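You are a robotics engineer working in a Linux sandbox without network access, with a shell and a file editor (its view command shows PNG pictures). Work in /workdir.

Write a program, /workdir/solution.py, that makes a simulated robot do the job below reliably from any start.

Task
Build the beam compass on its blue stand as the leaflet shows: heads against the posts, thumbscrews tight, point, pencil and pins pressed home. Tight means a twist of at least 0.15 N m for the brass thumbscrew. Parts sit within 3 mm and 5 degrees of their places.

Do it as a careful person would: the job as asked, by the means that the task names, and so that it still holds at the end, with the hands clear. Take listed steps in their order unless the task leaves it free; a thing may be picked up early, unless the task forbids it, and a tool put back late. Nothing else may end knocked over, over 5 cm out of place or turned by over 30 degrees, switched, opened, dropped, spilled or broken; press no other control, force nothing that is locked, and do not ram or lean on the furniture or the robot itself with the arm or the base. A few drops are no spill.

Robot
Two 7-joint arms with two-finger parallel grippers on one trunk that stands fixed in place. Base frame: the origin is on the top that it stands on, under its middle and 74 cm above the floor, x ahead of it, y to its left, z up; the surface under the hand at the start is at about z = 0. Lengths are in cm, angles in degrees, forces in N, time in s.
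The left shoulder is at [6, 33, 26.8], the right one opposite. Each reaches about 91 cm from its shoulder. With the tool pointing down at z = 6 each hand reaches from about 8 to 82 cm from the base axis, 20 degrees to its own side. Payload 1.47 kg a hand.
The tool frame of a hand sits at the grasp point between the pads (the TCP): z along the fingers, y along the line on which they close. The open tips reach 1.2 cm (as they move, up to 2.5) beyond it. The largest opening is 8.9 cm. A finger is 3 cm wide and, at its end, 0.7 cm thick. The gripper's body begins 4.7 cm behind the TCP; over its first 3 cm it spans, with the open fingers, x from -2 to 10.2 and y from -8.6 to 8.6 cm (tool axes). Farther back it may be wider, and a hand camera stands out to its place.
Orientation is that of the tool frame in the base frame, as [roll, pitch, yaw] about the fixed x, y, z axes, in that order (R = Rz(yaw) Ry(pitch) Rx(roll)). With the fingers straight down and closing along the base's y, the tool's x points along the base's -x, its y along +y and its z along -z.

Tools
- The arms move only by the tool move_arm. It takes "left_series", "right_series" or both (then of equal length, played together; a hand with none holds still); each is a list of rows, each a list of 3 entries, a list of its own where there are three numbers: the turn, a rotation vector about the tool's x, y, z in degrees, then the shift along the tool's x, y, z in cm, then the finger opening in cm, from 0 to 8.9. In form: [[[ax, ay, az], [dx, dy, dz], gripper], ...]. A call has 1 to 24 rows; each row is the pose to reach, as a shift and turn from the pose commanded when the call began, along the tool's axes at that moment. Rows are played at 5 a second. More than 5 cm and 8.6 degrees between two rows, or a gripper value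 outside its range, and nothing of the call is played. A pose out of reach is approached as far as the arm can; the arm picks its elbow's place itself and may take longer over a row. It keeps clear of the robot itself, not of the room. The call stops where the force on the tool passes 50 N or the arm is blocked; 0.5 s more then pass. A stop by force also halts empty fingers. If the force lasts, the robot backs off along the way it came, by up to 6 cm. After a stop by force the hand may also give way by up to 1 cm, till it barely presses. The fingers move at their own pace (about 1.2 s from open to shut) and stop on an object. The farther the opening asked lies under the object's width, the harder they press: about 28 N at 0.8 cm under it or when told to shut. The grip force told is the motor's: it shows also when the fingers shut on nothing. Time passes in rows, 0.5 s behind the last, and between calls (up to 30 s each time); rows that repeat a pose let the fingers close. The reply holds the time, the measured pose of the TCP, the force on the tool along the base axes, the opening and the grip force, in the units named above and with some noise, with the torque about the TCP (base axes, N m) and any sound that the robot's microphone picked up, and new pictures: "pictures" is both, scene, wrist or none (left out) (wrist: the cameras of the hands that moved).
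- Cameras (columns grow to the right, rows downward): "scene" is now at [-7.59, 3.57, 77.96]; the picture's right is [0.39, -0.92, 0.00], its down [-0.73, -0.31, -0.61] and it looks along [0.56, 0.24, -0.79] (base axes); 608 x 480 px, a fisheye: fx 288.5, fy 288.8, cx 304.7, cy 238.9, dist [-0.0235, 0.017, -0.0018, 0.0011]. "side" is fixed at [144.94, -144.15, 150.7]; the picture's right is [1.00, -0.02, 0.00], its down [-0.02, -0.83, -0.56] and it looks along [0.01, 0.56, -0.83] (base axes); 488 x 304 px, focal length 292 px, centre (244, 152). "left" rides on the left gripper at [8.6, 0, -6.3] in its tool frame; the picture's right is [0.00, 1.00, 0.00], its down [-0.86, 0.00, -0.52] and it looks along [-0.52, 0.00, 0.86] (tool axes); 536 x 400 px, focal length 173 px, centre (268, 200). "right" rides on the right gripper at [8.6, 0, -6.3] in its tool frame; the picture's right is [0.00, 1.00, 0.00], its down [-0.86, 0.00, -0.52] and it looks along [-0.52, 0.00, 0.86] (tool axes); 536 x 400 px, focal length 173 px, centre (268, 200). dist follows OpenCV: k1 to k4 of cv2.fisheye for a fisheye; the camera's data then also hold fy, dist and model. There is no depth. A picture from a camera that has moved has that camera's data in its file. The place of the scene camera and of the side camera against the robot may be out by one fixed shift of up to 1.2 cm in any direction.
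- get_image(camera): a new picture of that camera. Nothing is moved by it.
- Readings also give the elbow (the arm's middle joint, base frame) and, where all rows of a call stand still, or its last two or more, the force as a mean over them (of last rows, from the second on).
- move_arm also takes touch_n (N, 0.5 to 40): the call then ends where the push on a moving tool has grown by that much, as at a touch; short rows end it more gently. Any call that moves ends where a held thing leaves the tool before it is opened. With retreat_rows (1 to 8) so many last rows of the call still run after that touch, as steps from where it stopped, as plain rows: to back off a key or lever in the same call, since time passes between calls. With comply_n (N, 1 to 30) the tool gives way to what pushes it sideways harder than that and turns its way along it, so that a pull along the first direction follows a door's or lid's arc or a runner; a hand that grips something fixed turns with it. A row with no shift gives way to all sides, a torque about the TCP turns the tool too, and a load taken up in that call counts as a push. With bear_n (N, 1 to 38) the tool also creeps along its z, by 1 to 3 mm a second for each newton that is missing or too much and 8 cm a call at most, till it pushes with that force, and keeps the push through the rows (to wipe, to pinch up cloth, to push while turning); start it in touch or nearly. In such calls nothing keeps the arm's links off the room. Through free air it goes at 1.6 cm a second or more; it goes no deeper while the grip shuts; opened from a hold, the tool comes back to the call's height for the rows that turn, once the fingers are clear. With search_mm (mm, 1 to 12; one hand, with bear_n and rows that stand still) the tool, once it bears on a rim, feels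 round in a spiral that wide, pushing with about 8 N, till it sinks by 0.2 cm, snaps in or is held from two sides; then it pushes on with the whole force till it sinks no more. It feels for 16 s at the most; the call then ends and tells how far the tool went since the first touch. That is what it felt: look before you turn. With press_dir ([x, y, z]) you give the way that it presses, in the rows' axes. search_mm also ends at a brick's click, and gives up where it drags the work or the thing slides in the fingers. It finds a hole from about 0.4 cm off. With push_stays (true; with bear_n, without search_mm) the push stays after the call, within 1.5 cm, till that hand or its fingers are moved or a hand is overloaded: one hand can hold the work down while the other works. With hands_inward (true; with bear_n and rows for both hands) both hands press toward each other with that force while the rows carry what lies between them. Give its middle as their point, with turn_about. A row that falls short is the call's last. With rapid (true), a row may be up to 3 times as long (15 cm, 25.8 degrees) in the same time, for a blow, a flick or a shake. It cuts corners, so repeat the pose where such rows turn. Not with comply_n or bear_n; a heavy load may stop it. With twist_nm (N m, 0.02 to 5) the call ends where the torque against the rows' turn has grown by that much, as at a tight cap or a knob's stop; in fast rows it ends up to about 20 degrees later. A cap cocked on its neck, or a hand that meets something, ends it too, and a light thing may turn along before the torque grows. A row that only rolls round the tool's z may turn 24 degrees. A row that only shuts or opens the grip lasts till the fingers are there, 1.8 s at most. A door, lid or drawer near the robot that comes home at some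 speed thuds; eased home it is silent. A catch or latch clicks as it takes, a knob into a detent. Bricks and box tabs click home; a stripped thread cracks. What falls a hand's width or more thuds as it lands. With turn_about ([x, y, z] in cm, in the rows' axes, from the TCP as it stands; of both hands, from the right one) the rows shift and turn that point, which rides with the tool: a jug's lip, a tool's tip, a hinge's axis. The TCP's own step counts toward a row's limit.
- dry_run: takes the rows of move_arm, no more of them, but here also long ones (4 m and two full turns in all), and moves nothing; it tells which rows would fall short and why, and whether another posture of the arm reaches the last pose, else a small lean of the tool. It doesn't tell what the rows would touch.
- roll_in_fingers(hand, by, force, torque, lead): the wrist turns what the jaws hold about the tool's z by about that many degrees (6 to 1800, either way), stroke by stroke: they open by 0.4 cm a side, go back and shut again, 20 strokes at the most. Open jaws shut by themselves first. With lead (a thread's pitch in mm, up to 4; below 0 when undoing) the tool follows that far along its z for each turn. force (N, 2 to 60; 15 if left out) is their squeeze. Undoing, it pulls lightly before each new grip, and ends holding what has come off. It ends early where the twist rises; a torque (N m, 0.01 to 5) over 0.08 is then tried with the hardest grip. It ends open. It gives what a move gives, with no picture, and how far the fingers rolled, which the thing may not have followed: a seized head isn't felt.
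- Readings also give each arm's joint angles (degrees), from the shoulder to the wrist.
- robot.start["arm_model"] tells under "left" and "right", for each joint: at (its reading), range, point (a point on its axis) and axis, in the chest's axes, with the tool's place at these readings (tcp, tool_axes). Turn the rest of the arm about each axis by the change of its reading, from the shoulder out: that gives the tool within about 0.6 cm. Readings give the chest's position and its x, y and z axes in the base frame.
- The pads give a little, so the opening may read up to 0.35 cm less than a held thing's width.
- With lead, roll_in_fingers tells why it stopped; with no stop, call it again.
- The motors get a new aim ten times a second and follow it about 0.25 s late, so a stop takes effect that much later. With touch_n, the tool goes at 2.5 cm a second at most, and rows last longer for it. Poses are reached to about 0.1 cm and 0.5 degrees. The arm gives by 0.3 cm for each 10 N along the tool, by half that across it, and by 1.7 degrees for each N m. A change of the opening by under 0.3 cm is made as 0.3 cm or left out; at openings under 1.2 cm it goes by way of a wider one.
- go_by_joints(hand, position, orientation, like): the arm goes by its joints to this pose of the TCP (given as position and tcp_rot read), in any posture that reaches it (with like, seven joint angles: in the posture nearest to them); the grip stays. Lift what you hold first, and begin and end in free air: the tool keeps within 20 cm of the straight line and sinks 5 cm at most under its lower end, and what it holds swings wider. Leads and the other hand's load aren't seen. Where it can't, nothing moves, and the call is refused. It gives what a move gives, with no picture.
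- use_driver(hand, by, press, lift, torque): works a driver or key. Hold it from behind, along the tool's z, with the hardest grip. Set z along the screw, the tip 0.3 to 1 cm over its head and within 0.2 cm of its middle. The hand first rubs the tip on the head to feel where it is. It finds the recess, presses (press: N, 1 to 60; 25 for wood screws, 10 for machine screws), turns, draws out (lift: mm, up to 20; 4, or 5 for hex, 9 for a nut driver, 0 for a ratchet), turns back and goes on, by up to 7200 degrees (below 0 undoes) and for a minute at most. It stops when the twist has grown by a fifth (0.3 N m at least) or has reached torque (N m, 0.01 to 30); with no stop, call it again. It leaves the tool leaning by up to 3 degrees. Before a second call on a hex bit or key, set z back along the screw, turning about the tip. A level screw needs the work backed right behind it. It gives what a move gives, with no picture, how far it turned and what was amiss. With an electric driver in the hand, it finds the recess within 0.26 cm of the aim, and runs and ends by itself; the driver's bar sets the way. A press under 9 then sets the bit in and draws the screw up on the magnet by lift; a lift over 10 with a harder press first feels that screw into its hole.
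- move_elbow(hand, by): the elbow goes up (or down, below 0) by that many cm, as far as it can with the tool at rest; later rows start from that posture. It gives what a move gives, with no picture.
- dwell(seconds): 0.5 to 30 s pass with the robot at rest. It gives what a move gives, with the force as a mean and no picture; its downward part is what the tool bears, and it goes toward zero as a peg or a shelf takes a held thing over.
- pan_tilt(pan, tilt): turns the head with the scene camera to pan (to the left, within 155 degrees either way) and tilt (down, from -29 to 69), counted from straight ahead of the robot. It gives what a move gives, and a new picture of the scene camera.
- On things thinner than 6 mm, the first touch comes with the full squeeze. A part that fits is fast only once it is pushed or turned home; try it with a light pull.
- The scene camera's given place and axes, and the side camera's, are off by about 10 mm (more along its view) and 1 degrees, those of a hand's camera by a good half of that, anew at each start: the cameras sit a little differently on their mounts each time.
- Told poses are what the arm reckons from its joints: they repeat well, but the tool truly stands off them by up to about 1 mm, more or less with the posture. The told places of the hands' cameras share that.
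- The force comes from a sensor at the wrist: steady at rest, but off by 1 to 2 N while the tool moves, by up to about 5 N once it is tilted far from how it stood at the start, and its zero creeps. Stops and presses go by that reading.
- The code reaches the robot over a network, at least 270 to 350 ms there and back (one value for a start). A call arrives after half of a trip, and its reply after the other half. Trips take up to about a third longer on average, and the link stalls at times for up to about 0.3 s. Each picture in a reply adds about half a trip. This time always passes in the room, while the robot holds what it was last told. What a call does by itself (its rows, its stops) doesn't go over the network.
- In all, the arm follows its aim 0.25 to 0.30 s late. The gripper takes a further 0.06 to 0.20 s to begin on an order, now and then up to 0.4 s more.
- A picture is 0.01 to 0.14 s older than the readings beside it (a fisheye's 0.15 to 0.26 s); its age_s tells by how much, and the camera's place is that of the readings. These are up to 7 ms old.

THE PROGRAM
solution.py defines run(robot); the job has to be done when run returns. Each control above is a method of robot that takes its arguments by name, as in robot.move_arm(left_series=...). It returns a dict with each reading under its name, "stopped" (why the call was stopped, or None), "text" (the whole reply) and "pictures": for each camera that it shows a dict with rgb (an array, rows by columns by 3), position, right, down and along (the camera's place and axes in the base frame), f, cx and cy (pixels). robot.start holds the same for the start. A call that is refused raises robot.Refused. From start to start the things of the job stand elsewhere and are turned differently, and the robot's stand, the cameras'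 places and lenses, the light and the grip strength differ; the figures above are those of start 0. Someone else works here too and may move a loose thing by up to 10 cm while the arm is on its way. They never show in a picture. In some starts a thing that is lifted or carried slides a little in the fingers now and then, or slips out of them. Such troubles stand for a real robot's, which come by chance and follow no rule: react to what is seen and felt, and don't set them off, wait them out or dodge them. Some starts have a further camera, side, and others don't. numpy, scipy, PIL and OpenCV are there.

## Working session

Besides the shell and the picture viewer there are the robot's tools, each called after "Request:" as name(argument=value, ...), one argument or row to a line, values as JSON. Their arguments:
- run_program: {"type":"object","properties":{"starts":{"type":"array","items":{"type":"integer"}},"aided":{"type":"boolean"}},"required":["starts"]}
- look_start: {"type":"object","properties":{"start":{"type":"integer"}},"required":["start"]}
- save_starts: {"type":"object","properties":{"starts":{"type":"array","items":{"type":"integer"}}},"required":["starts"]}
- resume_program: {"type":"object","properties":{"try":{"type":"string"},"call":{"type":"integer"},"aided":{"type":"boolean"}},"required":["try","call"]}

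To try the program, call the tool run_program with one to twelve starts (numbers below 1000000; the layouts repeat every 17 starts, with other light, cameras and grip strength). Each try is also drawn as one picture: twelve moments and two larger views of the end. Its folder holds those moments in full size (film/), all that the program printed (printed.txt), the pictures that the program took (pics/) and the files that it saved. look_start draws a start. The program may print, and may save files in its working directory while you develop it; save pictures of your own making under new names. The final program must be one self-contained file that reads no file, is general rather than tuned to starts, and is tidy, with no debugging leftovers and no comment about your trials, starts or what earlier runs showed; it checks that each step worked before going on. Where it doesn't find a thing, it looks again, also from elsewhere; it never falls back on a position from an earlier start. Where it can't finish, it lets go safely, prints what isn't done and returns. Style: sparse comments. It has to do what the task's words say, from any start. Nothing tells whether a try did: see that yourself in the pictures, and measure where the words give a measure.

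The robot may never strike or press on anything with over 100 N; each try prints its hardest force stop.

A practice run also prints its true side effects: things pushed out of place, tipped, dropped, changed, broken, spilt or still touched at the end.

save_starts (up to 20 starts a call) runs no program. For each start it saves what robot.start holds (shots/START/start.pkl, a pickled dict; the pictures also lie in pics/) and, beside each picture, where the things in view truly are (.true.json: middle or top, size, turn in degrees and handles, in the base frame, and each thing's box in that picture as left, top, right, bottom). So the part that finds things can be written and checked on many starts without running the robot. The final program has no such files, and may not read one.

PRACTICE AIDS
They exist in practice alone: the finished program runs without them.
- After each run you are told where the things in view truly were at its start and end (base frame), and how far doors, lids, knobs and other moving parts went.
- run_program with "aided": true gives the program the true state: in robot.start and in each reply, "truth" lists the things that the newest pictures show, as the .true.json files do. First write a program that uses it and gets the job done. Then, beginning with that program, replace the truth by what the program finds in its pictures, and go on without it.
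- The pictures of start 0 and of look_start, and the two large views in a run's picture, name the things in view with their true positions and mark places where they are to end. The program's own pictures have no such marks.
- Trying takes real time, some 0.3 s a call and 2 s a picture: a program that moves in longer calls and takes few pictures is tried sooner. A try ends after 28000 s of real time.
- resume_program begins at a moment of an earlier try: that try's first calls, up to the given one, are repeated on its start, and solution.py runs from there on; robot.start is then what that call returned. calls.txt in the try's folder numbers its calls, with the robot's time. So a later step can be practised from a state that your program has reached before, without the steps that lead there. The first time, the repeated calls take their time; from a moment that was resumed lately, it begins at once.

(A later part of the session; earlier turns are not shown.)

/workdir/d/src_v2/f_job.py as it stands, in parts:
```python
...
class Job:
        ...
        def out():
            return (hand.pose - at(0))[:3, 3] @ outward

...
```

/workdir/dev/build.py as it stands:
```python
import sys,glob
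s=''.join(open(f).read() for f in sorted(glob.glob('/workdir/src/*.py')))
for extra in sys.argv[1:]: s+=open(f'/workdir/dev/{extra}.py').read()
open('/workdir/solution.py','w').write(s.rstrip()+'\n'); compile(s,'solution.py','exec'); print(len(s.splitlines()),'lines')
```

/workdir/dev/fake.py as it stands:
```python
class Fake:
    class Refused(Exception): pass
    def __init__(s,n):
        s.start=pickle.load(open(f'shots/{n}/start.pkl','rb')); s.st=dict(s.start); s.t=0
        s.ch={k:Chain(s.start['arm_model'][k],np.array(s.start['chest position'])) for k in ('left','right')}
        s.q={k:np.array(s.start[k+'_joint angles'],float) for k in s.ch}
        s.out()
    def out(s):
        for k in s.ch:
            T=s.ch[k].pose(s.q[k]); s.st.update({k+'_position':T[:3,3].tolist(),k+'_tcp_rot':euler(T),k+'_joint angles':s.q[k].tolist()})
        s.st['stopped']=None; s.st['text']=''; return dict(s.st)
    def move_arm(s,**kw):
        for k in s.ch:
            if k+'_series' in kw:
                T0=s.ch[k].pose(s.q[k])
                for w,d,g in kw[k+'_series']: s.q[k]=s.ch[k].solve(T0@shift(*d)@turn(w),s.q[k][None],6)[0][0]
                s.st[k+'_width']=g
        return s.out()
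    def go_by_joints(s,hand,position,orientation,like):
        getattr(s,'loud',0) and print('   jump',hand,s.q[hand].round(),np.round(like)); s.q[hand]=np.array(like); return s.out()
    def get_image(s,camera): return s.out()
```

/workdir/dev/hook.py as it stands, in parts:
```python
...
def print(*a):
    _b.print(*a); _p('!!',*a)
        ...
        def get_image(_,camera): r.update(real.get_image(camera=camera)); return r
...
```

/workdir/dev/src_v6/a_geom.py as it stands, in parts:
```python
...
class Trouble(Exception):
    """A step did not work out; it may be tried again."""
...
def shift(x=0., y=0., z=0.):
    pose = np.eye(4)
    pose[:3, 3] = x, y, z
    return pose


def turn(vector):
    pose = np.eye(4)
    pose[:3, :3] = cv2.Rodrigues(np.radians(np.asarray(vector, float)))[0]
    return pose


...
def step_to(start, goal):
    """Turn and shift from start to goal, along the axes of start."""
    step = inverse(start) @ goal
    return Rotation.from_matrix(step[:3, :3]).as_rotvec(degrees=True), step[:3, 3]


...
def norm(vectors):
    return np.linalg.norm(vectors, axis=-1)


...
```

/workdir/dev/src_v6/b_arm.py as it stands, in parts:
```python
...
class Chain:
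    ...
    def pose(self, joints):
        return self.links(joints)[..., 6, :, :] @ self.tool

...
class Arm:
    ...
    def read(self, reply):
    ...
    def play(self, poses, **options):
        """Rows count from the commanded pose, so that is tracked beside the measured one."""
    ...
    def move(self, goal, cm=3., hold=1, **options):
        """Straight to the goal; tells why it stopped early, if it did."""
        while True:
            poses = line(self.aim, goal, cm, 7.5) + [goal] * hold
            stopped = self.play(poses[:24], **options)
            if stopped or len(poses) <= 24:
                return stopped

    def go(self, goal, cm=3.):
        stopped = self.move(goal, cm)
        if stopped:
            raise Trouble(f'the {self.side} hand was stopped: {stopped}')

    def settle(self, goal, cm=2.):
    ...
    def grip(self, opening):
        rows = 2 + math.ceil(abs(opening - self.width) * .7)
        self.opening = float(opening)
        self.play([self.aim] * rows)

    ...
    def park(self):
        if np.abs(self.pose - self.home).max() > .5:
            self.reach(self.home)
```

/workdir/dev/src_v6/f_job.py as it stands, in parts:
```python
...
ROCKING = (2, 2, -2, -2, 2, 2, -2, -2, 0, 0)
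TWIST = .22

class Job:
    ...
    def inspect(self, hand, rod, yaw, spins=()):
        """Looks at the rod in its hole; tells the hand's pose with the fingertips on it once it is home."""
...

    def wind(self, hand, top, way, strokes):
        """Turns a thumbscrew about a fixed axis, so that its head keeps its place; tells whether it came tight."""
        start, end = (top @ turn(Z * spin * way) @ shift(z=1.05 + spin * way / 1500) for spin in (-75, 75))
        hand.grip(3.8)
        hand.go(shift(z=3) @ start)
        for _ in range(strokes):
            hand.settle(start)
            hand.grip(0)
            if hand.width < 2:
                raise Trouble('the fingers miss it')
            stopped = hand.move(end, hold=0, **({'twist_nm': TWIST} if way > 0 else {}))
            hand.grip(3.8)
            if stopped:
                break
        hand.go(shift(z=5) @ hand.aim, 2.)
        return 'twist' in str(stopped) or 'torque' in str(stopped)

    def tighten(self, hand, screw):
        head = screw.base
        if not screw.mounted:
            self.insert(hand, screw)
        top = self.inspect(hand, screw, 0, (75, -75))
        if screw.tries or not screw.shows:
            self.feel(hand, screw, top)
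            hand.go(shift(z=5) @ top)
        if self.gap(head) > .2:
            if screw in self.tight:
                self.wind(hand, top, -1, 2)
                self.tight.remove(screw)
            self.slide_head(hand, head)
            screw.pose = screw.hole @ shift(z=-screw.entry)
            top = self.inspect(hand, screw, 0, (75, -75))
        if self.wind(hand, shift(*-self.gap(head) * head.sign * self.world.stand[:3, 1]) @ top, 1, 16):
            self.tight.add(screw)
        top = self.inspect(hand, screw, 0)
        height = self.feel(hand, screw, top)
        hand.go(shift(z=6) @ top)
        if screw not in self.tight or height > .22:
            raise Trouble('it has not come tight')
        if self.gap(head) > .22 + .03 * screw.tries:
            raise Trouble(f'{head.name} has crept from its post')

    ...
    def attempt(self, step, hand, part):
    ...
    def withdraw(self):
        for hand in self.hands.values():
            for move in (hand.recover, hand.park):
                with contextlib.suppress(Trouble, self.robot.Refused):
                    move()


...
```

View /workdir/runs/061_start1003/film.png

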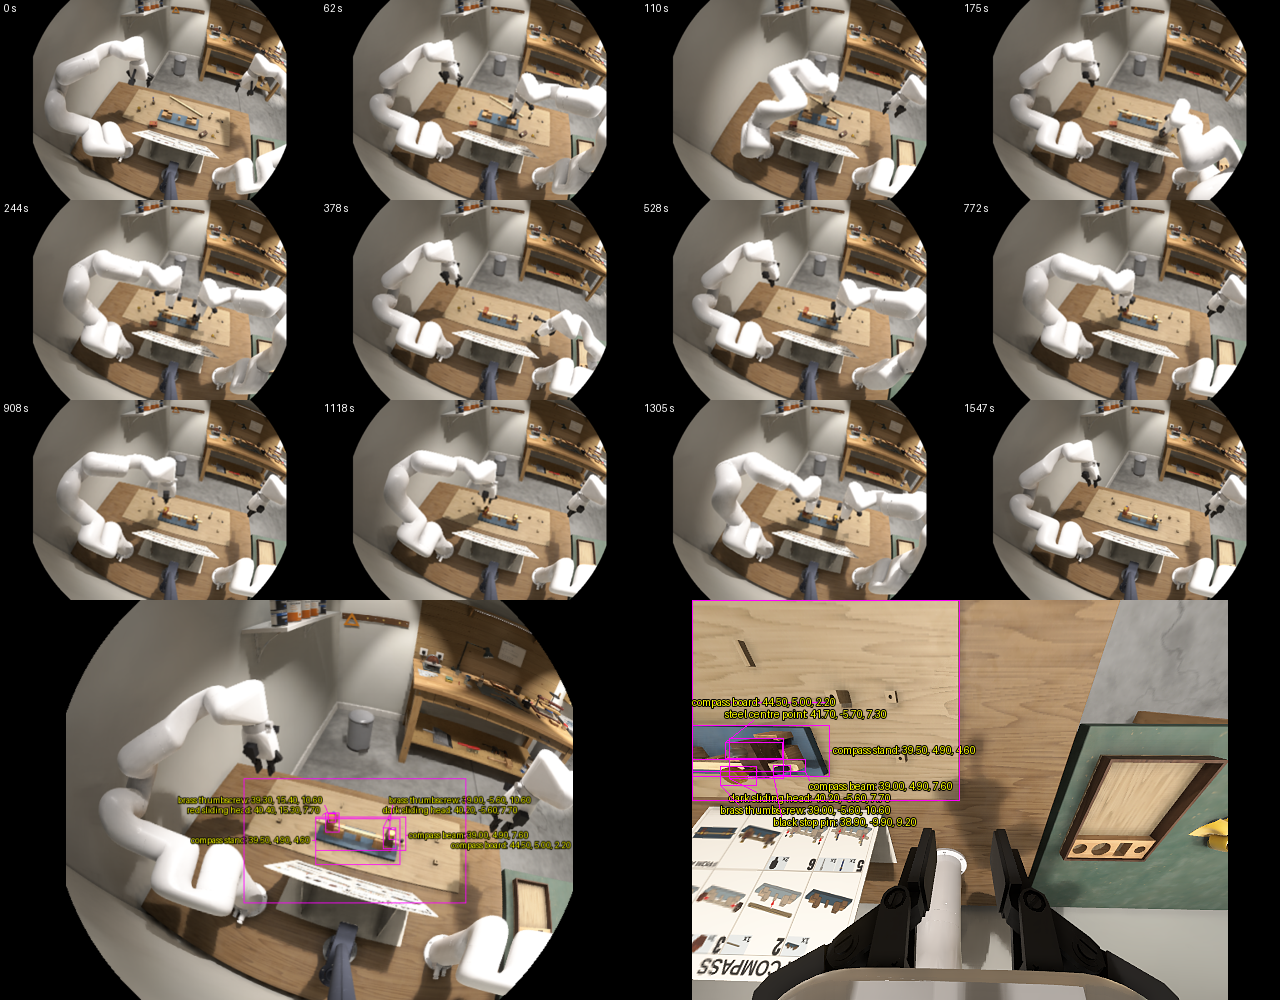

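```bash
cd /workdir && cut -c1-420 runs/020_start19/printed.txt | grep -v "^left\|^chest\|^head\|^right_j\|^right_e" | head -70; echo =======; cut -c1-420 runs/021_start19/printed.txt | head -50
```

```text
    above brass thumbscrew [39.0, -5.5, 11.0] -45.0 0
    above brass thumbscrew [37.3, 41.5, 1.7] 74.0 73
at t 255.3 [38.97 -5.54 14.14] [-180.    -0.     0.1] F [-0.1  0.2  0.5] M [-0.03, -0.01, 0.01] w 4.0 0.2 
roll t 306.2 [38.95 -5.5  13.85] [-179.6   -0.1   -0.2] F [-0.1 -0.1  0.4] M [0.02, 0.0, 0.0] w 3.47 0.0  fingers rolled: 720.0 strokes: 6
time: 306.2
right_position: [38.95, -5.5, 13.85]
right_tcp_rot: [-179.6, -0.1, -0.2]
right_contact_force: [-0.1, -0.1, 0.4]
right_mean force: [0.0, -0.15, 0.49]
right_moment: [0.02, 0.0, 0.0]
right_width: 3.47
right_gripper_force: 0.0
fingers rolled: 720.0
strokes: 6
{'stopped': None, 'time': 306.2, 'head pan, tilt': [15.4, 59.0], 'fingers rolled': 720.0, 'strokes': 6}
    rolled dark sliding head [40.2, -5.5, 7.7] 89.0 0
    rolled brass thumbscrew [39.0, -5.5, 10.8] -45.0 0
    rolled brass thumbscrew [37.3, 41.5, 1.7] 74.0 73
    rolled compass stand [39.5, 5.0, 4.6] 90.0 0
roll t 356.6 [39.   -5.55 13.66] [-179.2   -0.1   -0.5] F [0.  0.1 0.4] M [0.0, 0.0, -0.01] w 3.47 0.1  fingers rolled: 720.0 strokes: 6
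time: 356.6
right_position: [39.0, -5.55, 13.66]
right_tcp_rot: [-179.2, -0.1, -0.5]
right_contact_force: [0.0, 0.1, 0.4]
right_mean force: [0.19, 0.07, 0.35]
right_moment: [0.0, 0.0, -0.01]
right_width: 3.47
right_gripper_force: 0.1
fingers rolled: 720.0
strokes: 6
{'stopped': None, 'time': 356.6, 'head pan, tilt': [15.4, 59.0], 'fingers rolled': 720.0, 'strokes': 6}
    rolled dark sliding head [40.2, -5.6, 7.7] 90.0 1
    rolled brass thumbscrew [39.0, -5.6, 10.6] -42.0 1
    rolled brass thumbscrew [37.3, 41.5, 1.7] 74.0 73
    rolled compass stand [39.5, 5.0, 4.6] 90.0 0
roll t 381.5 [39.04 -5.5  13.64] [-179.2   -0.7   37.7] F [-0.1  0.2  0.4] M [-0.03, -0.02, 0.0] w 3.47 0.0 the twist at the wrist rose to the torque asked for fingers rolled: 113.0 strokes: 4
time: 381.5
right_position: [39.04, -5.5, 13.64]
right_tcp_rot: [-179.2, -0.7, 37.7]
right_contact_force: [-0.1, 0.2, 0.4]
right_mean force: [-0.09, 0.16, 0.39]
right_moment: [-0.03, -0.02, 0.0]
right_width: 3.47
right_gripper_force: 0.0
fingers rolled: 113.0
strokes: 4
stopped: the twist at the wrist rose to the torque asked for
{'stopped': 'the twist at the wrist rose to the torque asked for', 'time': 381.5, 'head pan, tilt': [15.4, 59.0], 'fingers rolled': 113.0, 'strokes': 4}
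    rolled dark sliding head [40.2, -5.6, 7.7] 89.0 0
    rolled brass thumbscrew [38.9, -5.5, 10.6] 174.0 0
    rolled brass thumbscrew [37.3, 41.5, 1.7] 74.0 73
    rolled compass stand [39.5, 5.0, 4.6] 90.0 0
roll t 394.3 [39.06 -5.54 13.62] [-179.2   -0.7   32.2] F [-0.1  0.1  0.5] M [-0.01, -0.01, -0.01] w 3.47 0.0 the twist at the wrist rose to the torque asked for fingers rolled: 1.0 strokes: 2
time: 394.3
right_position: [39.06, -5.54, 13.62]
right_tcp_rot: [-179.2, -0.7, 32.2]
right_contact_force: [-0.1, 0.1, 0.5]
right_mean force: [0.03, 0.05, 0.5]
right_moment: [-0.01, -0.01, -0.01]
right_width: 3.47
right_gripper_force: 0.0
fingers rolled: 1.0
strokes: 2
stopped: the twist at the wrist rose to the torque asked for
{'stopped': 'the twist at the wrist rose to the torque asked for', 'time': 394.3, 'head pan, tilt': [15.4, 59.0], 'fingers rolled': 1.0, 'strokes': 2}
    rolled dark sliding head [40.2, -5.6, 7.7] 89.0 0
    rolled brass thumbscrew [39.0, -5.5, 10.6] 168.0 0
    rolled brass thumbscrew [37.3, 41.5, 1.7] 74.0 73
    rolled compass stand [39.5, 5.0, 4.6] 90.0 0
=======
roll 0.15 t 393.7 [39.06 -5.53 13.63] [-179.2   -0.7   35.7] F [-0.3 -0.1  0.3] M [0.01, -0.04, -0.01] w 3.47 0.1 the twist at the wrist rose to the torque asked for fingers rolled: 1.0 strokes: 2
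    rolled dark sliding head [40.2, -5.6, 7.7] 89.0 0
    rolled brass thumbscrew [39.0, -5.6, 10.6] 171.0 0
    rolled brass thumbscrew [37.3, 41.5, 1.7] 74.0 73
    rolled compass stand [39.5, 5.0, 4.6] 90.0 0
roll 0.2 t 406.4 [39.06 -5.54 13.62] [-179.2   -0.7   31.3] F [-0.1 -0.1  0.4] M [0.01, -0.01, -0.01] w 3.47 0.0 the twist at the wrist rose to the torque asked for fingers rolled: 1.0 strokes: 2
    rolled dark sliding head [40.2, -5.6, 7.7] 89.0 0
    rolled brass thumbscrew [38.9, -5.6, 10.6] 166.0 0
    rolled brass thumbscrew [37.3, 41.5, 1.7] 74.0 73
    rolled compass stand [39.5, 5.0, 4.6] 90.0 0
roll 0.25 t 419.3 [39.1  -5.54 13.6 ] [-179.4   -0.8   24.1] F [-0.2  0.   0.4] M [0.01, -0.02, -0.01] w 3.47 0.0 the twist at the wrist rose to the torque asked for fingers rolled: 1.0 strokes: 2
    rolled dark sliding head [40.2, -5.6, 7.7] 89.0 0
    rolled brass thumbscrew [39.0, -5.6, 10.6] 160.0 0
    rolled brass thumbscrew [37.3, 41.5, 1.7] 74.0 73
    rolled compass stand [39.5, 5.0, 4.6] 90.0 0
roll 0.3 t 432.2 [39.09 -5.55 13.58] [-179.6   -0.9   14.3] F [-0.1 -0.1  0.2] M [0.01, -0.02, 0.0] w 3.47 0.1 the twist at the wrist rose to the torque asked for fingers rolled: 1.0 strokes: 2
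    rolled dark sliding head [40.2, -5.6, 7.7] 89.0 0
    rolled brass thumbscrew [39.0, -5.6, 10.6] 150.0 0
    rolled brass thumbscrew [37.3, 41.5, 1.7] 74.0 73
    rolled compass stand [39.5, 5.0, 4.6] 90.0 0
roll 0.4 t 451.6 [38.85 -5.63 13.53] [-179.7    0.5 -120.4] F [-0.1  0.1  0.3] M [-0.02, 0.0, 0.0] w 3.53 0.0  fingers rolled: 120.0 strokes: 3
    rolled dark sliding head [40.2, -5.5, 7.7] 88.0 0
    rolled brass thumbscrew [38.9, -5.5, 10.6] 128.0 0
    rolled brass thumbscrew [37.3, 41.5, 1.7] 74.0 73
    rolled compass stand [39.5, 5.0, 4.6] 90.0 0
roll 0.5 t 476.1 [38.85 -5.58 13.46] [-179.3    0.   -59.6] F [-0.3  0.3  0.3] M [-0.05, -0.04, -0.01] w 3.53 0.1  fingers rolled: 120.0 strokes: 3
    rolled dark sliding head [40.2, -5.6, 7.7] 89.0 0
    rolled brass thumbscrew [38.9, -5.6, 10.6] 125.0 0
    rolled brass thumbscrew [37.3, 41.5, 1.7] 74.0 73
    rolled compass stand [39.5, 5.0, 4.6] 90.0 0
```

```bash
cd /workdir && grep -h "twist_nm" runs/054_start13/trace.txt | cut -c1-330; grep -h -B1 -A8 "twist_nm.*as much as" runs/054_start13/trace.txt | cut -c1-200 | tail -30; cat dev/lab.py | head -60
```

```text
      r wind {'twist_nm': 0.22} off [0.06 0.02 0.04] at [ 38.97 -15.59  14.09] F [-0.5  0.2  3.5] w 2.41 M [-0.04, -0.09, 0.02] spin -0   
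      r wind {'twist_nm': 0.22} off [ 0.01 -0.02  0.02] at [ 38.92 -15.63  14.07] F [1.8 0.1 0.2] w 2.41 M [-0.09, -0.31, 0.02] spin -0   
      r wind {'twist_nm': 0.22} off [ 0.02 -0.    0.09] at [ 38.93 -15.61  14.14] F [-0.5  0.3  1.3] w 2.41 M [-0.09, -0.12, 0.02] spin 0   
      r wind {'twist_nm': 0.22} off [-0.    0.02  0.02] at [ 38.91 -15.59  14.07] F [-0.6  0.8  0.5] w 2.41 M [-0.09, -0.12, 0.01] spin -0   
      r wind {'twist_nm': 0.22} off [ 0.03 -0.    0.05] at [ 38.94 -15.61  14.1 ] F [-0.9 -0.4  3.3] w 2.41 M [-0.06, -0.06, 0.03] spin -0   
      r wind {'twist_nm': 0.22} off [-0.01  0.02  0.03] at [ 38.9  -15.59  14.08] F [-1.   0.7  2.8] w 2.41 M [-0.08, -0.03, 0.01] spin -0   
      r wind {'twist_nm': 0.22} off [-0.01 -0.02 -0.01] at [ 38.9  -15.63  14.04] F [-0.4  0.3  0.6] w 2.41 M [-0.05, -0.09, 0.0] spin -0   
      r wind {'twist_nm': 0.22} off [-0.01 -0.01  0.04] at [ 38.9  -15.62  14.09] F [-0.6  0.1  0.8] w 2.41 M [-0.03, -0.02, 0.0] spin 0   
      r wind {'twist_nm': 0.22} off [-0.    0.04  0.04] at [ 38.91 -15.57  14.09] F [0.4 0.8 0.2] w 2.41 M [-0.04, 0.0, 0.04] spin 0   
      r wind {'twist_nm': 0.22} off [ 0.03 -0.    0.09] at [ 38.94 -15.61  14.14] F [-1.   0.5  3.5] w 2.41 M [-0.11, -0.04, 0.02] spin -0   
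      r wind {'twist_nm': 0.22} off [ 0.07 -0.    0.06] at [ 38.98 -15.61  14.11] F [0.2 0.3 0.9] w 2.41 M [-0.06, -0.09, -0.05] spin 65 stopped in row 13 (right hand): the torque grew by the amount asked; the commanded pose is now the measured one  
      l wind {'twist_nm': 0.22} off [0.07 0.05 0.05] at [39.07  5.41 14.1 ] F [-1.4  2.   2.6] w 2.41 M [0.0, -0.06, 0.01] spin -0   
      l wind {'twist_nm': 0.22} off [0.04 0.08 0.06] at [39.04  5.44 14.11] F [-1.2  2.   2.6] w 2.41 M [0.04, -0.11, 0.0] spin -0   
      l wind {'twist_nm': 0.22} off [0.04 0.02 0.04] at [39.04  5.38 14.09] F [-1.6  0.9  2.5] w 2.41 M [-0.05, -0.1, 0.01] spin -0   
      l wind {'twist_nm': 0.22} off [0.01 0.   0.01] at [39.01  5.36 14.06] F [-0.8  2.7  0.5] w 2.41 M [0.11, -0.1, 0.01] spin 0   
      l wind {'twist_nm': 0.22} off [-0.    0.01  0.07] at [39.    5.37 14.12] F [-0.6  1.5  2.5] w 2.41 M [0.02, -0.09, 0.01] spin -0   
      l wind {'twist_nm': 0.22} off [0.04 0.05 0.06] at [39.04  5.41 14.11] F [-1.3  0.9  2.6] w 2.41 M [-0.03, -0.06, 0.01] spin -0   
      l wind {'twist_nm': 0.22} off [0.05 0.02 0.02] at [39.05  5.38 14.07] F [-0.5  0.9 -0.1] w 2.41 M [0.03, -0.09, 0.01] spin 0   
      l wind {'twist_nm': 0.22} off [0.04 0.   0.03] at [39.04  5.36 14.08] F [ 0.1  1.6 -0.3] w 2.41 M [0.03, -0.1, 0.02] spin -0   
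      l wind {'twist_nm': 0.22} off [ 0.02 -0.01  0.01] at [39.02  5.35 14.06] F [ 0.6  0.3 -0.1] w 2.41 M [-0.03, -0.17, 0.0] spin -0   
      l wind {'twist_nm': 0.22} off [ 0.01 -0.02  0.08] at [39.01  5.34 14.13] F [-0.5  0.5 -0.4] w 2.41 M [-0.07, -0.07, -0.01] spin 0   
      l wind {'twist_nm': 0.22} off [-0.02  0.01  0.04] at [38.98  5.37 14.09] F [-0.6  0.4 -0.2] w 2.41 M [-0.05, -0.1, -0.05] spin 54 stopped in row 14 (left hand): the torque grew by the amount asked; the commanded pose is now the measured one  
import pickle,sys,glob,time,types
for f in sorted(glob.glob('/workdir/src/*.py')): exec(compile(open(f).read(),f,'exec'))
np.set_printoptions(suppress=True, precision=2, linewidth=200)
class FArm:
    def __init__(s,side): s.side=side; s.camera=CAMERA; s.board=np.array([.15,-.27,5.]); s.sign=1 if side=='left' else -1
def load(run,start=None):
    d=glob.glob(f'/workdir/runs/{run:03d}_'+('*' if start is None else f'start{start}'))[0]; return pickle.load(open(d+'/log.pkl','rb'))
def mkshot(arms,e,screens=()):
    a=arms[e['side']]; a.pose=e['pose']; a.width=e['width']; return Shot(a,e['pic'],screens)
def draw(shot,items,scale=3,crop=None,size=None,gain=1.,text=''):
    im=(255*(shot.rgb[...,::-1]/255.)**(1/gain)).astype('u1')
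    if size:
        c=shot.pixels(place(items[0][1],items[0][0].centre)) if crop is None else np.array(crop); x0=int(np.clip(c[0]-size[0]/2,0,536-size[0])); y0=int(np.clip(c[1]-size[1]/2,0,400-size[1])); im=im[y0:y0+size[1],x0:x0+size[0]]
    else: x0=y0=0
    im=cv2.resize(im,None,fx=scale,fy=scale,interpolation=cv2.INTER_CUBIC)
    for shape,pose in items:
        P,rate,off,clear,ln=shot.edges(shape,pose,1)
        for uv,o,c in zip(shot.pixels(P),off,clear):
            q=((uv-(x0,y0)+.5)*scale-.5).round().astype(int); g=c*np.exp(-.5*(o/.8)**2)
            if 0<=q[0]<im.shape[1] and 0<=q[1]<im.shape[0]: im[q[1]:q[1]+(1 if scale<3 else 2),q[0]:q[0]+(1 if scale<3 else 2)]=(0,255,0) if g>.35 else (0,255,255) if g>.12 else (255,0,255)
    if text: cv2.putText(im,text,(3,14),0,.45,(255,255,255),1)
    return im
def tile(ims,cols,out='/workdir/d/o.png'):
    h=max(i.shape[0] for i in ims); w=max(i.shape[1] for i in ims); rows=(len(ims)+cols-1)//cols
    o=np.zeros((h*rows,w*cols,3),np.uint8)
    for k,i in enumerate(ims): o[k//cols*h:k//cols*h+i.shape[0],k%cols*w:k%cols*w+i.shape[1]]=i
    cv2.imwrite(out,o)
def v6(T):
    w,d=step_to(np.eye(4),T); return np.r_[d,w]

def shots_of(run,start):
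    d=glob.glob(f'/workdir/runs/{run:03d}_*start{start}')[0]; out=[]
    with open(d+'/shots.pkl','rb') as f:
        while True:
            try: out.append(pickle.load(f))
            except EOFError: return out
def world_of(e):
    w=World(); s=e['world']; w.stand,w.board,w.leaflet=s['stand'],s['board'],s['leaflet']
    for p,(a,b,c) in zip(w.parts,s['parts']): p.pose,p.grip,p.mounted=a,b,c
    return w
_ARMS={}
def reshot(e,w=None):
    w=w or world_of(e); a=_ARMS.setdefault(e['side'],FArm(e['side'])); a.pose,a.width,a.camera=e['pose'],e['width'],e['camera']
    pic=dict(e['pic']); pic['rgb']=cv2.imdecode(np.frombuffer(pic['rgb'],np.uint8),1)
    held=[(p.shape,e['pose']@inverse(p.grip)) for p in w.parts if p.grip is not None and p.side==e['side']]
    s=Shot(a,pic,w.things()+held); s.truth=e['truth']; return s
exec(open('/workdir/dev/fake.py').read())
def setup(n,e):
    f=Fake(n); job=Job(f); w=world_of(e); job.world=w; job.beam=w.parts[0]
    for h in job.hands.values():
        h.world=w; q=h.chain.postures(h.home,h.joints); f.q[h.side]=q[np.abs(q-(80,-30,-55,125,-30,70,50)).sum(1).argmin()]
    f.q[e['side']]=e['joints'].copy(); r=f.out()
    for h in job.hands.values(): h.read(r)
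    return f,job,job.hands[e['side']]
def path_stats(h,q0,q1):
    tr=q0+np.linspace(0,1,41)[:,None]*(q1-q0); P=h.chain.pose(tr)[:,:3,3]; d=P[-1]-P[0]; t=np.clip((P-P[0])@d/(d@d+1e-9),0,1)
    dev=norm(P-P[0]-t[:,None]*d).max(); sink=min(P[0,2],P[-1,2])-P[:,2].min(); B=h.chain.body(tr); bl=h.obstacles()
    room=np.array([clearance(B[:,[k]],bl).min() for k in range(B.shape[1])])
    return 'dev %.1f sink %.1f hand %.1f room'%(dev,sink,clearance(carry(h.chain.pose(tr),hand_balls(h.opening)),bl).min())+str(room.round(1))
```

```bash
cd /workdir && cat > dev/ex_curve.py <<'E'

def _yaw(h):
    ts = [t for t in h.robot.get_image(camera=h.side).get('truth', []) if 'thumbscrew' in t['name'] and norm(np.array(t['centre'][:2]) - h.pose[:2, 3]) < 2]
    return (ts[0]['yaw'], ts[0]['centre']) if ts else None
def _wind(self, h, top, way, strokes):
    start, end = (top @ turn(Z * spin * way) @ shift(z=1.05 + spin * way / 1500) for spin in (-75, 75))
    h.grip(3.8); h.go(shift(z=3) @ start)
    M = lambda: h.reply[h.side + '_moment'][2]
    for k in range(strokes):
        h.settle(start); h.grip(0)
        stopped = h.move(end, hold=0, twist_nm=.08)
        print(h.side, 'stroke', k, 'M', M(), bool(stopped), 'hand %.1f' % step_to(start, h.pose)[0][2], _yaw(h) if stopped or k > 7 else '')
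        h.grip(3.8)
        if stopped: break
    h.settle(start); h.play([h.aim] * 3); zero = M(); h.grip(0); base = h.aim
    print('zero', zero, 'gripped', M(), _yaw(h), 'grip force', h.reply[h.side + '_gripper_force'])
    if h.side == 'right':
        for a in range(5, 150, 5):
            h.play([base @ turn(Z * (a - 2.5)), base @ turn(Z * a)]); m0 = M() - zero
            h.read(h.robot.dwell(seconds=1.5)); m1 = M() - zero
            print(a, 'hand %.1f' % step_to(base, h.pose)[0][2], 'at once %.2f later %.2f' % (m0, m1), _yaw(h), h.reply.get('heard'))
            if m0 > .31: break
    else:
        for tq in (.1, .12, .15, .18, .21, .24, .27, .3):
            h.grip(3.8); h.settle(start); h.grip(0); m = M() - zero
            for n in range(3):
                st = h.play([h.aim @ turn(Z * .8 * k) for k in range(1, 25)], twist_nm=max(.02, tq - (M() - zero)))
                if st: break
            print('slow', tq, 'from %.2f' % m, bool(st), 'hand %.1f' % step_to(start, h.pose)[0][2], 'after %.2f' % (M() - zero), _yaw(h), h.reply.get('heard'))
        h.grip(3.8); h.settle(top @ shift(z=1.05)); h.grip(0); base = h.aim
        for a in range(-2, -41, -3):
            h.play([base @ turn(Z * a)]); print('undo', a, 'hand %.1f' % step_to(base, h.pose)[0][2], '%.2f' % (M() - zero), _yaw(h))
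    h.grip(3.8); h.go(shift(z=5) @ h.aim, 2.)
    return True
Job.wind = _wind
def run(robot):
    job = Job(robot); parts = job.world.parts
    for h in job.hands.values(): job.attempt(job.get_bearings, h, None)
    for step, p in zip([job.seat_beam] + [job.slide_head] * 2 + [job.tighten] * 2, parts): job.attempt(step, job.hands[p.side], p)
    job.withdraw()
    raise SystemExit('experiment over')
E
sed -i "s/raise SystemExit('experiment over')/raise RuntimeError('experiment over')/" dev/ex_curve.py; python3 dev/build.py ex_curve
```

```text
1609 lines
```

Request:
run_program(
  starts=[1003,1005],
  aided=true,
)

```text
start 1003: the program crashed; ended at 1201 s after 547 calls; force stops 0; side effects: none; picture: runs/062_start1003/film.png
truly, at the start (base frame, cm): compass beam middle [53.7, 2.5, 1.8], turned 69.0 degrees; dark sliding head middle [32.8, -14.5, 2.7], turned 43.0 degrees; red sliding head middle [30.1, 21.2, 2.7], turned 16.0 degrees; brass thumbscrew middle [33.1, -23.3, 1.7], turned -160.0 degrees; steel centre point middle [48.5, -17.9, 4.9], turned 90.0 degrees; black stop pin middle [48.1, -29.3, 1.5], turned 120.0 degrees; brass thumbscrew middle [38.5, 36.0, 3.0], turned 90.0 degrees; blue pencil stub middle [48.6, 28.0, 4.9], turned 90.0 degrees; black stop pin middle [43.8, 33.2, 1.5], turned 105.0 degrees; compass stand middle [39.5, 5.0, 4.6], turned 90.0 degrees; compass board middle [44.5, 5.0, 2.2], turned 90.0 degrees; compass leaflet middle [15.7, 2.4, 13.3], turned 89.0 degrees
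truly, at the end (base frame, cm): compass beam middle [39.1, 5.0, 7.6], turned -90.0 degrees; dark sliding head middle [40.2, -5.6, 7.7], turned 88.0 degrees; red sliding head middle [40.4, 15.4, 7.7], turned 88.0 degrees; brass thumbscrew middle [39.0, -5.5, 10.6], turned 101.0 degrees; steel centre point middle [48.6, -18.0, 4.9], turned 90.0 degrees; black stop pin middle [48.1, -29.3, 1.5], turned 120.0 degrees; brass thumbscrew middle [39.2, 15.4, 10.6], turned -72.0 degrees; blue pencil stub middle [48.6, 28.0, 4.9], turned 90.0 degrees; black stop pin middle [43.8, 33.2, 1.5], turned 105.0 degrees; compass stand middle [39.6, 4.9, 4.6], turned 89.0 degrees; compass board middle [44.5, 5.0, 2.2], turned 90.0 degrees
6]) None
105 hand 105.0 at once 0.29 later 0.26 (109.0, [38.9, -5.4, 10.6]) None
110 hand 110.1 at once 0.30 later 0.25 (104.0, [38.9, -5.4, 10.6]) None
115 hand 115.2 at once 0.32 later 0.28 (100.0, [38.9, -5.4, 10.6]) None
left stroke 0 M 0.02 False hand 150.2 
left stroke 1 M 0.02 False hand 149.8 
left stroke 2 M 0.03 False hand 150.1 
left stroke 3 M 0.02 False hand 150.1 
left stroke 4 M 0.02 False hand 150.3 
left stroke 5 M 0.01 False hand 150.0 
left stroke 6 M 0.01 False hand 149.8 
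left stroke 7 M 0.01 False hand 150.0 
left stroke 8 M 0.02 False hand 150.4 (178.0, [39.2, 15.4, 10.6])
left stroke 9 M 0.03 False hand 150.0 (28.0, [39.2, 15.4, 10.6])
left stroke 10 M -0.04 True hand 45.7 (-18.0, [39.1, 15.4, 10.6])
zero -0.01 gripped 0.0 (-18.0, [39.2, 15.4, 10.6]) grip force 27.9
slow 0.1 from 0.01 True hand 15.7 after -0.03 (-33.0, [39.2, 15.4, 10.6]) None
slow 0.12 from 0.02 True hand 12.2 after -0.03 (-45.0, [39.2, 15.4, 10.6]) None
slow 0.15 from 0.01 True hand 7.8 after 0.01 (-53.0, [39.1, 15.4, 10.6]) None
slow 0.18 from 0.00 True hand 18.2 after -0.04 (-71.0, [39.1, 15.4, 10.6]) None
slow 0.21 from 0.00 True hand 9.0 after -0.05 (-80.0, [39.2, 15.4, 10.6]) None
slow 0.24 from 0.00 True hand 10.7 after -0.01 (-91.0, [39.2, 15.4, 10.6]) None
slow 0.27 from 0.01 True hand 9.7 after -0.04 (-100.0, [39.2, 15.4, 10.6]) None
slow 0.3 from 0.00 True hand 19.6 after -0.03 (-110.0, [39.2, 15.4, 10.6]) None
undo -2 hand -2.0 -0.05 (-108.0, [39.2, 15.4, 10.6])
undo -5 hand -4.9 -0.06 (-105.0, [39.2, 15.4, 10.6])
undo -8 hand -8.0 -0.05 (-102.0, [39.1, 15.4, 10.6])
undo -11 hand -11.1 -0.05 (-99.0, [39.1, 15.4, 10.6])
undo -14 hand -13.7 -0.07 (-96.0, [39.1, 15.4, 10.6])
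undo -17 hand -17.0 -0.04 (-93.0, [39.2, 15.4, 10.6])
undo -20 hand -20.2 -0.03 (-90.0, [39.1, 15.4, 10.6])
undo -23 hand -22.8 -0.05 (-87.0, [39.2, 15.4, 10.6])
undo -26 hand -26.0 -0.04 (-84.0, [39.2, 15.4, 10.6])
undo -29 hand -29.0 -0.04 (-81.0, [39.2, 15.4, 10.6])
undo -32 hand -32.0 -0.04 (-78.0, [39.1, 15.4, 10.6])
undo -35 hand -35.1 -0.04 (-75.0, [39.2, 15.4, 10.6])
undo -38 hand -38.1 -0.04 (-72.0, [39.2, 15.4, 10.6])
Traceback (most recent call last):
  File "solution.py", line 1609, in run
    raise RuntimeError('experiment over')
RuntimeError: experiment over

start 1005: the program crashed; ended at 1152 s after 524 calls; force stops 0; side effects: none; picture: runs/062_start1005/film.png
truly, at the start (base frame, cm): compass beam middle [54.0, 5.0, 2.7], turned 90.0 degrees; dark sliding head middle [31.6, -18.9, 2.7], turned 110.0 degrees; red sliding head middle [30.9, 30.6, 2.7], turned 92.0 degrees; brass thumbscrew middle [33.7, -33.5, 1.7], turned 166.0 degrees; steel centre point middle [48.5, -17.9, 4.9], turned 90.0 degrees; black stop pin middle [41.4, -32.3, 1.5], turned -144.0 degrees; brass thumbscrew middle [37.3, 41.5, 1.7], turned 75.0 degrees; blue pencil stub middle [48.6, 28.0, 4.9], turned 90.0 degrees; black stop pin middle [47.6, 42.3, 1.5], turned -175.0 degrees; compass stand middle [39.5, 5.0, 4.6], turned 90.0 degrees; compass board middle [44.5, 5.0, 2.2], turned 90.0 degrees; compass leaflet middle [17.0, -1.1, 13.3], turned 91.0 degrees
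truly, at the end (base frame, cm): compass beam middle [39.0, 5.0, 7.6], turned 89.0 degrees; dark sliding head middle [40.2, -5.5, 7.7], turned 88.0 degrees; red sliding head middle [40.4, 15.5, 7.7], turned 88.0 degrees; brass thumbscrew middle [38.9, -5.5, 10.6], turned 100.0 degrees; steel centre point middle [48.6, -17.9, 4.9], turned 90.0 degrees; black stop pin middle [41.3, -32.3, 1.5], turned -144.0 degrees; brass thumbscrew middle [39.1, 15.5, 10.6], turned -121.0 degrees; blue pencil stub middle [48.6, 28.1, 4.9], turned 90.0 degrees; black stop pin middle [47.6, 42.3, 1.5], turned -175.0 degrees; compass stand middle [39.5, 5.0, 4.6], turned 89.0 degrees; compass board middle [44.5, 5.0, 2.2], turned 90.0 degrees
 hand 105.3 at once 0.30 later 0.27 (109.0, [38.9, -5.4, 10.6]) None
110 hand 109.6 at once 0.30 later 0.26 (105.0, [38.9, -5.4, 10.6]) None
115 hand 115.3 at once 0.32 later 0.29 (100.0, [38.9, -5.4, 10.6]) None
left stroke 0 M 0.03 False hand 150.1 
left stroke 1 M 0.01 False hand 149.7 
left stroke 2 M 0.02 False hand 150.1 
left stroke 3 M 0.03 False hand 150.0 
left stroke 4 M 0.03 False hand 149.9 
left stroke 5 M 0.03 False hand 149.7 
left stroke 6 M 0.03 False hand 150.1 
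left stroke 7 M 0.02 False hand 150.0 
left stroke 8 M 0.03 False hand 150.1 (136.0, [39.1, 15.5, 10.6])
left stroke 9 M 0.03 False hand 149.7 (-13.0, [39.1, 15.5, 10.6])
left stroke 10 M -0.02 True hand 46.3 (-58.0, [39.1, 15.5, 10.6])
zero 0.01 gripped 0.0 (-58.0, [39.1, 15.5, 10.6]) grip force 28.2
slow 0.1 from 0.00 True hand 13.5 after -0.04 (-72.0, [39.1, 15.5, 10.6]) None
slow 0.12 from 0.00 True hand 19.4 after -0.04 (-91.0, [39.1, 15.5, 10.6]) None
slow 0.15 from 0.02 True hand 1.5 after -0.01 (-93.0, [39.1, 15.5, 10.6]) None
slow 0.18 from 0.03 True hand 12.6 after 0.01 (-105.0, [39.1, 15.5, 10.6]) None
slow 0.21 from 0.00 True hand 16.5 after -0.03 (-122.0, [39.1, 15.5, 10.6]) None
slow 0.24 from 0.01 True hand 7.8 after 0.00 (-129.0, [39.1, 15.5, 10.6]) None
slow 0.27 from 0.00 True hand 21.8 after 0.00 (-143.0, [39.1, 15.5, 10.6]) None
slow 0.3 from 0.01 True hand 15.4 after -0.05 (-158.0, [39.1, 15.5, 10.6]) None
undo -2 hand -2.0 -0.05 (-156.0, [39.1, 15.5, 10.6])
undo -5 hand -4.9 -0.06 (-153.0, [39.1, 15.5, 10.6])
undo -8 hand -8.0 -0.05 (-150.0, [39.2, 15.5, 10.6])
undo -11 hand -11.0 -0.06 (-147.0, [39.1, 15.5, 10.6])
undo -14 hand -14.0 -0.09 (-144.0, [39.1, 15.5, 10.6])
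undo -17 hand -17.0 -0.06 (-142.0, [39.1, 15.5, 10.6])
undo -20 hand -19.8 -0.06 (-139.0, [39.1, 15.5, 10.6])
undo -23 hand -22.9 -0.05 (-136.0, [39.1, 15.5, 10.6])
undo -26 hand -26.1 -0.05 (-133.0, [39.1, 15.5, 10.6])
undo -29 hand -28.9 -0.06 (-130.0, [39.2, 15.5, 10.6])
undo -32 hand -32.2 -0.06 (-127.0, [39.2, 15.5, 10.6])
undo -35 hand -34.8 -0.06 (-124.0, [39.1, 15.5, 10.6])
undo -38 hand -38.2 -0.06 (-121.0, [39.1, 15.5, 10.6])
Traceback (most recent call last):
  File "solution.py", line 1609, in run
    raise RuntimeError('experiment over')
RuntimeError: experiment over
```

```bash
cd /workdir && python3 dev/build.py && for s in 1003 1005; do echo "== $s"; grep -v "^left\|^slow\|^undo\|^  \|Trace\|Runtime" runs/062_start$s/printed.txt | sed -n 8,40p; done
```

```text
1568 lines
== 1003
right stroke 7 M -0.01 False hand 149.9 
right stroke 8 M -0.01 False hand 149.9 (48.0, [39.0, -5.4, 10.6])
right stroke 9 M -0.02 False hand 150.1 (-101.0, [39.0, -5.5, 10.6])
right stroke 10 M -0.04 True hand 49.8 (-150.0, [39.0, -5.5, 10.6])
zero -0.03 gripped -0.03 (-150.0, [39.0, -5.4, 10.6]) grip force 27.8
5 hand 5.1 at once 0.05 later 0.02 (-155.0, [39.0, -5.4, 10.6]) None
10 hand 9.7 at once 0.04 later 0.06 (-160.0, [39.0, -5.5, 10.6]) None
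15 hand 15.2 at once 0.02 later 0.01 (-165.0, [39.0, -5.5, 10.6]) None
20 hand 19.7 at once 0.09 later 0.08 (-170.0, [39.0, -5.5, 10.6]) None
25 hand 25.5 at once 0.02 later 0.00 (-175.0, [39.0, -5.5, 10.6]) None
30 hand 30.0 at once 0.01 later -0.01 (-180.0, [39.0, -5.5, 10.6]) None
35 hand 34.7 at once 0.05 later 0.03 (176.0, [39.0, -5.5, 10.6]) None
40 hand 40.1 at once 0.06 later 0.02 (170.0, [39.0, -5.5, 10.6]) None
45 hand 45.2 at once 0.06 later 0.02 (165.0, [39.0, -5.5, 10.6]) None
50 hand 49.7 at once 0.06 later 0.02 (161.0, [39.0, -5.5, 10.6]) None
55 hand 55.1 at once 0.09 later 0.08 (156.0, [39.0, -5.5, 10.6]) None
60 hand 60.0 at once 0.04 later 0.01 (151.0, [39.0, -5.5, 10.6]) None
65 hand 65.0 at once 0.08 later 0.07 (146.0, [38.9, -5.5, 10.6]) None
70 hand 70.1 at once 0.11 later 0.05 (141.0, [38.9, -5.5, 10.6]) None
75 hand 75.0 at once 0.17 later 0.06 (137.0, [38.9, -5.5, 10.6]) None
80 hand 79.9 at once 0.11 later 0.06 (132.0, [38.9, -5.4, 10.6]) None
85 hand 84.9 at once 0.23 later 0.12 (127.0, [38.9, -5.4, 10.6]) None
90 hand 90.0 at once 0.15 later 0.12 (123.0, [38.9, -5.4, 10.6]) None
95 hand 94.9 at once 0.26 later 0.15 (118.0, [38.9, -5.4, 10.6]) None
100 hand 99.8 at once 0.28 later 0.24 (114.0, [38.9, -5.4, 10.6]) None
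105 hand 105.0 at once 0.29 later 0.26 (109.0, [38.9, -5.4, 10.6]) None
110 hand 110.1 at once 0.30 later 0.25 (104.0, [38.9, -5.4, 10.6]) None
115 hand 115.2 at once 0.32 later 0.28 (100.0, [38.9, -5.4, 10.6]) None
zero -0.01 gripped 0.0 (-18.0, [39.2, 15.4, 10.6]) grip force 27.9
== 1005
right stroke 7 M 0.03 False hand 150.0 
right stroke 8 M 0.04 False hand 149.8 (44.0, [38.9, -5.5, 10.6])
right stroke 9 M 0.04 False hand 150.2 (-106.0, [38.9, -5.5, 10.6])
right stroke 10 M -0.02 True hand 44.2 (-150.0, [38.9, -5.5, 10.6])
zero 0.01 gripped 0.02 (-150.0, [38.9, -5.5, 10.6]) grip force 28.2
5 hand 4.7 at once 0.06 later 0.04 (-154.0, [38.9, -5.5, 10.6]) None
10 hand 9.9 at once 0.06 later 0.06 (-160.0, [38.9, -5.5, 10.6]) None
15 hand 15.0 at once 0.10 later 0.08 (-165.0, [38.9, -5.5, 10.6]) None
20 hand 20.1 at once 0.10 later 0.07 (-170.0, [38.9, -5.5, 10.6]) None
25 hand 25.0 at once 0.10 later 0.09 (-175.0, [39.0, -5.5, 10.6]) None
30 hand 30.2 at once 0.12 later 0.08 (-180.0, [38.9, -5.4, 10.6]) None
35 hand 34.5 at once 0.13 later 0.12 (176.0, [38.9, -5.4, 10.6]) None
40 hand 40.2 at once 0.15 later 0.10 (171.0, [39.0, -5.4, 10.6]) None
45 hand 45.1 at once 0.16 later 0.12 (166.0, [38.9, -5.4, 10.6]) None
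50 hand 49.9 at once 0.17 later 0.13 (161.0, [38.9, -5.4, 10.6]) None
55 hand 55.0 at once 0.18 later 0.15 (156.0, [38.9, -5.4, 10.6]) None
60 hand 60.1 at once 0.19 later 0.17 (151.0, [38.9, -5.4, 10.6]) None
65 hand 64.9 at once 0.20 later 0.15 (146.0, [38.9, -5.5, 10.6]) None
70 hand 69.8 at once 0.22 later 0.18 (142.0, [38.9, -5.5, 10.6]) None
75 hand 75.3 at once 0.25 later 0.20 (136.0, [38.9, -5.5, 10.6]) None
80 hand 79.9 at once 0.24 later 0.21 (132.0, [38.9, -5.5, 10.6]) None
85 hand 84.7 at once 0.25 later 0.22 (127.0, [38.9, -5.5, 10.6]) None
90 hand 89.9 at once 0.26 later 0.22 (123.0, [38.9, -5.5, 10.6]) None
95 hand 95.3 at once 0.29 later 0.23 (118.0, [38.9, -5.4, 10.6]) None
100 hand 99.8 at once 0.27 later 0.23 (114.0, [38.9, -5.4, 10.6]) None
105 hand 105.3 at once 0.30 later 0.27 (109.0, [38.9, -5.4, 10.6]) None
110 hand 109.6 at once 0.30 later 0.26 (105.0, [38.9, -5.4, 10.6]) None
115 hand 115.3 at once 0.32 later 0.29 (100.0, [38.9, -5.4, 10.6]) None
zero 0.01 gripped 0.0 (-58.0, [39.1, 15.5, 10.6]) grip force 28.2
```

```bash
cd /workdir && python3 - <<'E'
p='src/f_job.py'; s=open(p).read()
a=s.index("    def wind(self, hand, top, way, strokes):"); b=s.index("    def tighten(self, hand, screw):")
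s=s[:a]+'''    def wind(self, hand, top, way, strokes):
        """Turns a thumbscrew about a fixed axis, so that its head keeps its place; tells whether it came tight.

        A quick stroke overstates the twist, so only a slow one counts.
        """
        def at(spin):
            return top @ turn(Z * spin * way) @ shift(z=1.05 + spin * way / 1500)

        hand.grip(3.8)
        hand.go(shift(z=3) @ at(-75))
        snug = False
        for _ in range(strokes):
            hand.settle(at(-75))
            hand.grip(0)
            if hand.width < 2:
                raise Trouble('the fingers miss it')
            spins = np.linspace(-74, -45, 24) if snug else np.linspace(-68, 75, 20)
            stopped = hand.play([at(spin) for spin in spins], **({'twist_nm': TWIST} if way > 0 else {}))
            hand.grip(3.8)
            if stopped and snug:
                break
            snug |= bool(stopped)
        hand.go(shift(z=5) @ hand.aim, 2.)
        return spins[-1] < 0 and 'torque' in str(stopped)

'''+s[b:]
s=s.replace("TWIST = .22","TWIST = .25").replace("@ top, 1, 16):","@ top, 1, 18):")
open(p,'w').write(s)
E
python3 - <<'E'
p='/workdir/src/f_job.py'; s=open(p).read()
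s=s.replace('''        snug = False
        for _ in range(strokes):''','''        snug = tight = False
        for _ in range(strokes):''').replace('''            if stopped and snug:
                break
''','''            if stopped and snug:
                tight = 'torque' in stopped
                break
''').replace("        return spins[-1] < 0 and 'torque' in str(stopped)\n","        return tight\n")
open(p,'w').write(s)
E
sed -n '/def wind/,/def tighten/p' src/f_job.py
cat > dev/ex_check.py <<'E'

_withdraw = Job.withdraw
def _withdraw2(self):
    _withdraw(self)
    for screw in self.world.parts[3:5]:
        h = self.hands[screw.side]; h.other.park()
        def yaw():
            ts = [t for t in h.robot.get_image(camera=h.side).get('truth', []) if 'thumbscrew' in t['name'] and norm(np.array(t['centre'][:2]) - h.pose[:2, 3]) < 2]
            return ts[0]['yaw'] if ts else None
        top = self.inspect(h, screw, 0, (20,))
        h.grip(3.8); h.go(shift(z=3) @ top); h.settle(top @ shift(z=1.05)); h.play([h.aim] * 3)
        M = lambda: h.reply[h.side + '_moment'][2]
        zero = M(); h.grip(0); base = h.aim; out = []
        y0 = yaw()
        for a in (1.5, 3, 4.5, 6):
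            h.play([base @ turn(Z * a)]); out.append('%.2f' % (M() - zero))
        print('STANDING', h.side, out, y0, yaw())
        h.grip(3.8); h.go(shift(z=6) @ h.aim); h.park()
    raise RuntimeError('experiment over')
Job.withdraw = _withdraw2
E
python3 dev/build.py hook ex_check
```

```text
    def wind(self, hand, top, way, strokes):
        """Turns a thumbscrew about a fixed axis, so that its head keeps its place; tells whether it came tight.

        A quick stroke overstates the twist, so only a slow one counts.
        """
        def at(spin):
            return top @ turn(Z * spin * way) @ shift(z=1.05 + spin * way / 1500)

        hand.grip(3.8)
        hand.go(shift(z=3) @ at(-75))
        snug = tight = False
        for _ in range(strokes):
            hand.settle(at(-75))
            hand.grip(0)
            if hand.width < 2:
                raise Trouble('the fingers miss it')
            spins = np.linspace(-74, -45, 24) if snug else np.linspace(-68, 75, 20)
            stopped = hand.play([at(spin) for spin in spins], **({'twist_nm': TWIST} if way > 0 else {}))
            hand.grip(3.8)
            if stopped and snug:
                tight = 'torque' in stopped
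                break
            snug |= bool(stopped)
        hand.go(shift(z=5) @ hand.aim, 2.)
        return tight

    def tighten(self, hand, screw):
1712 lines
```

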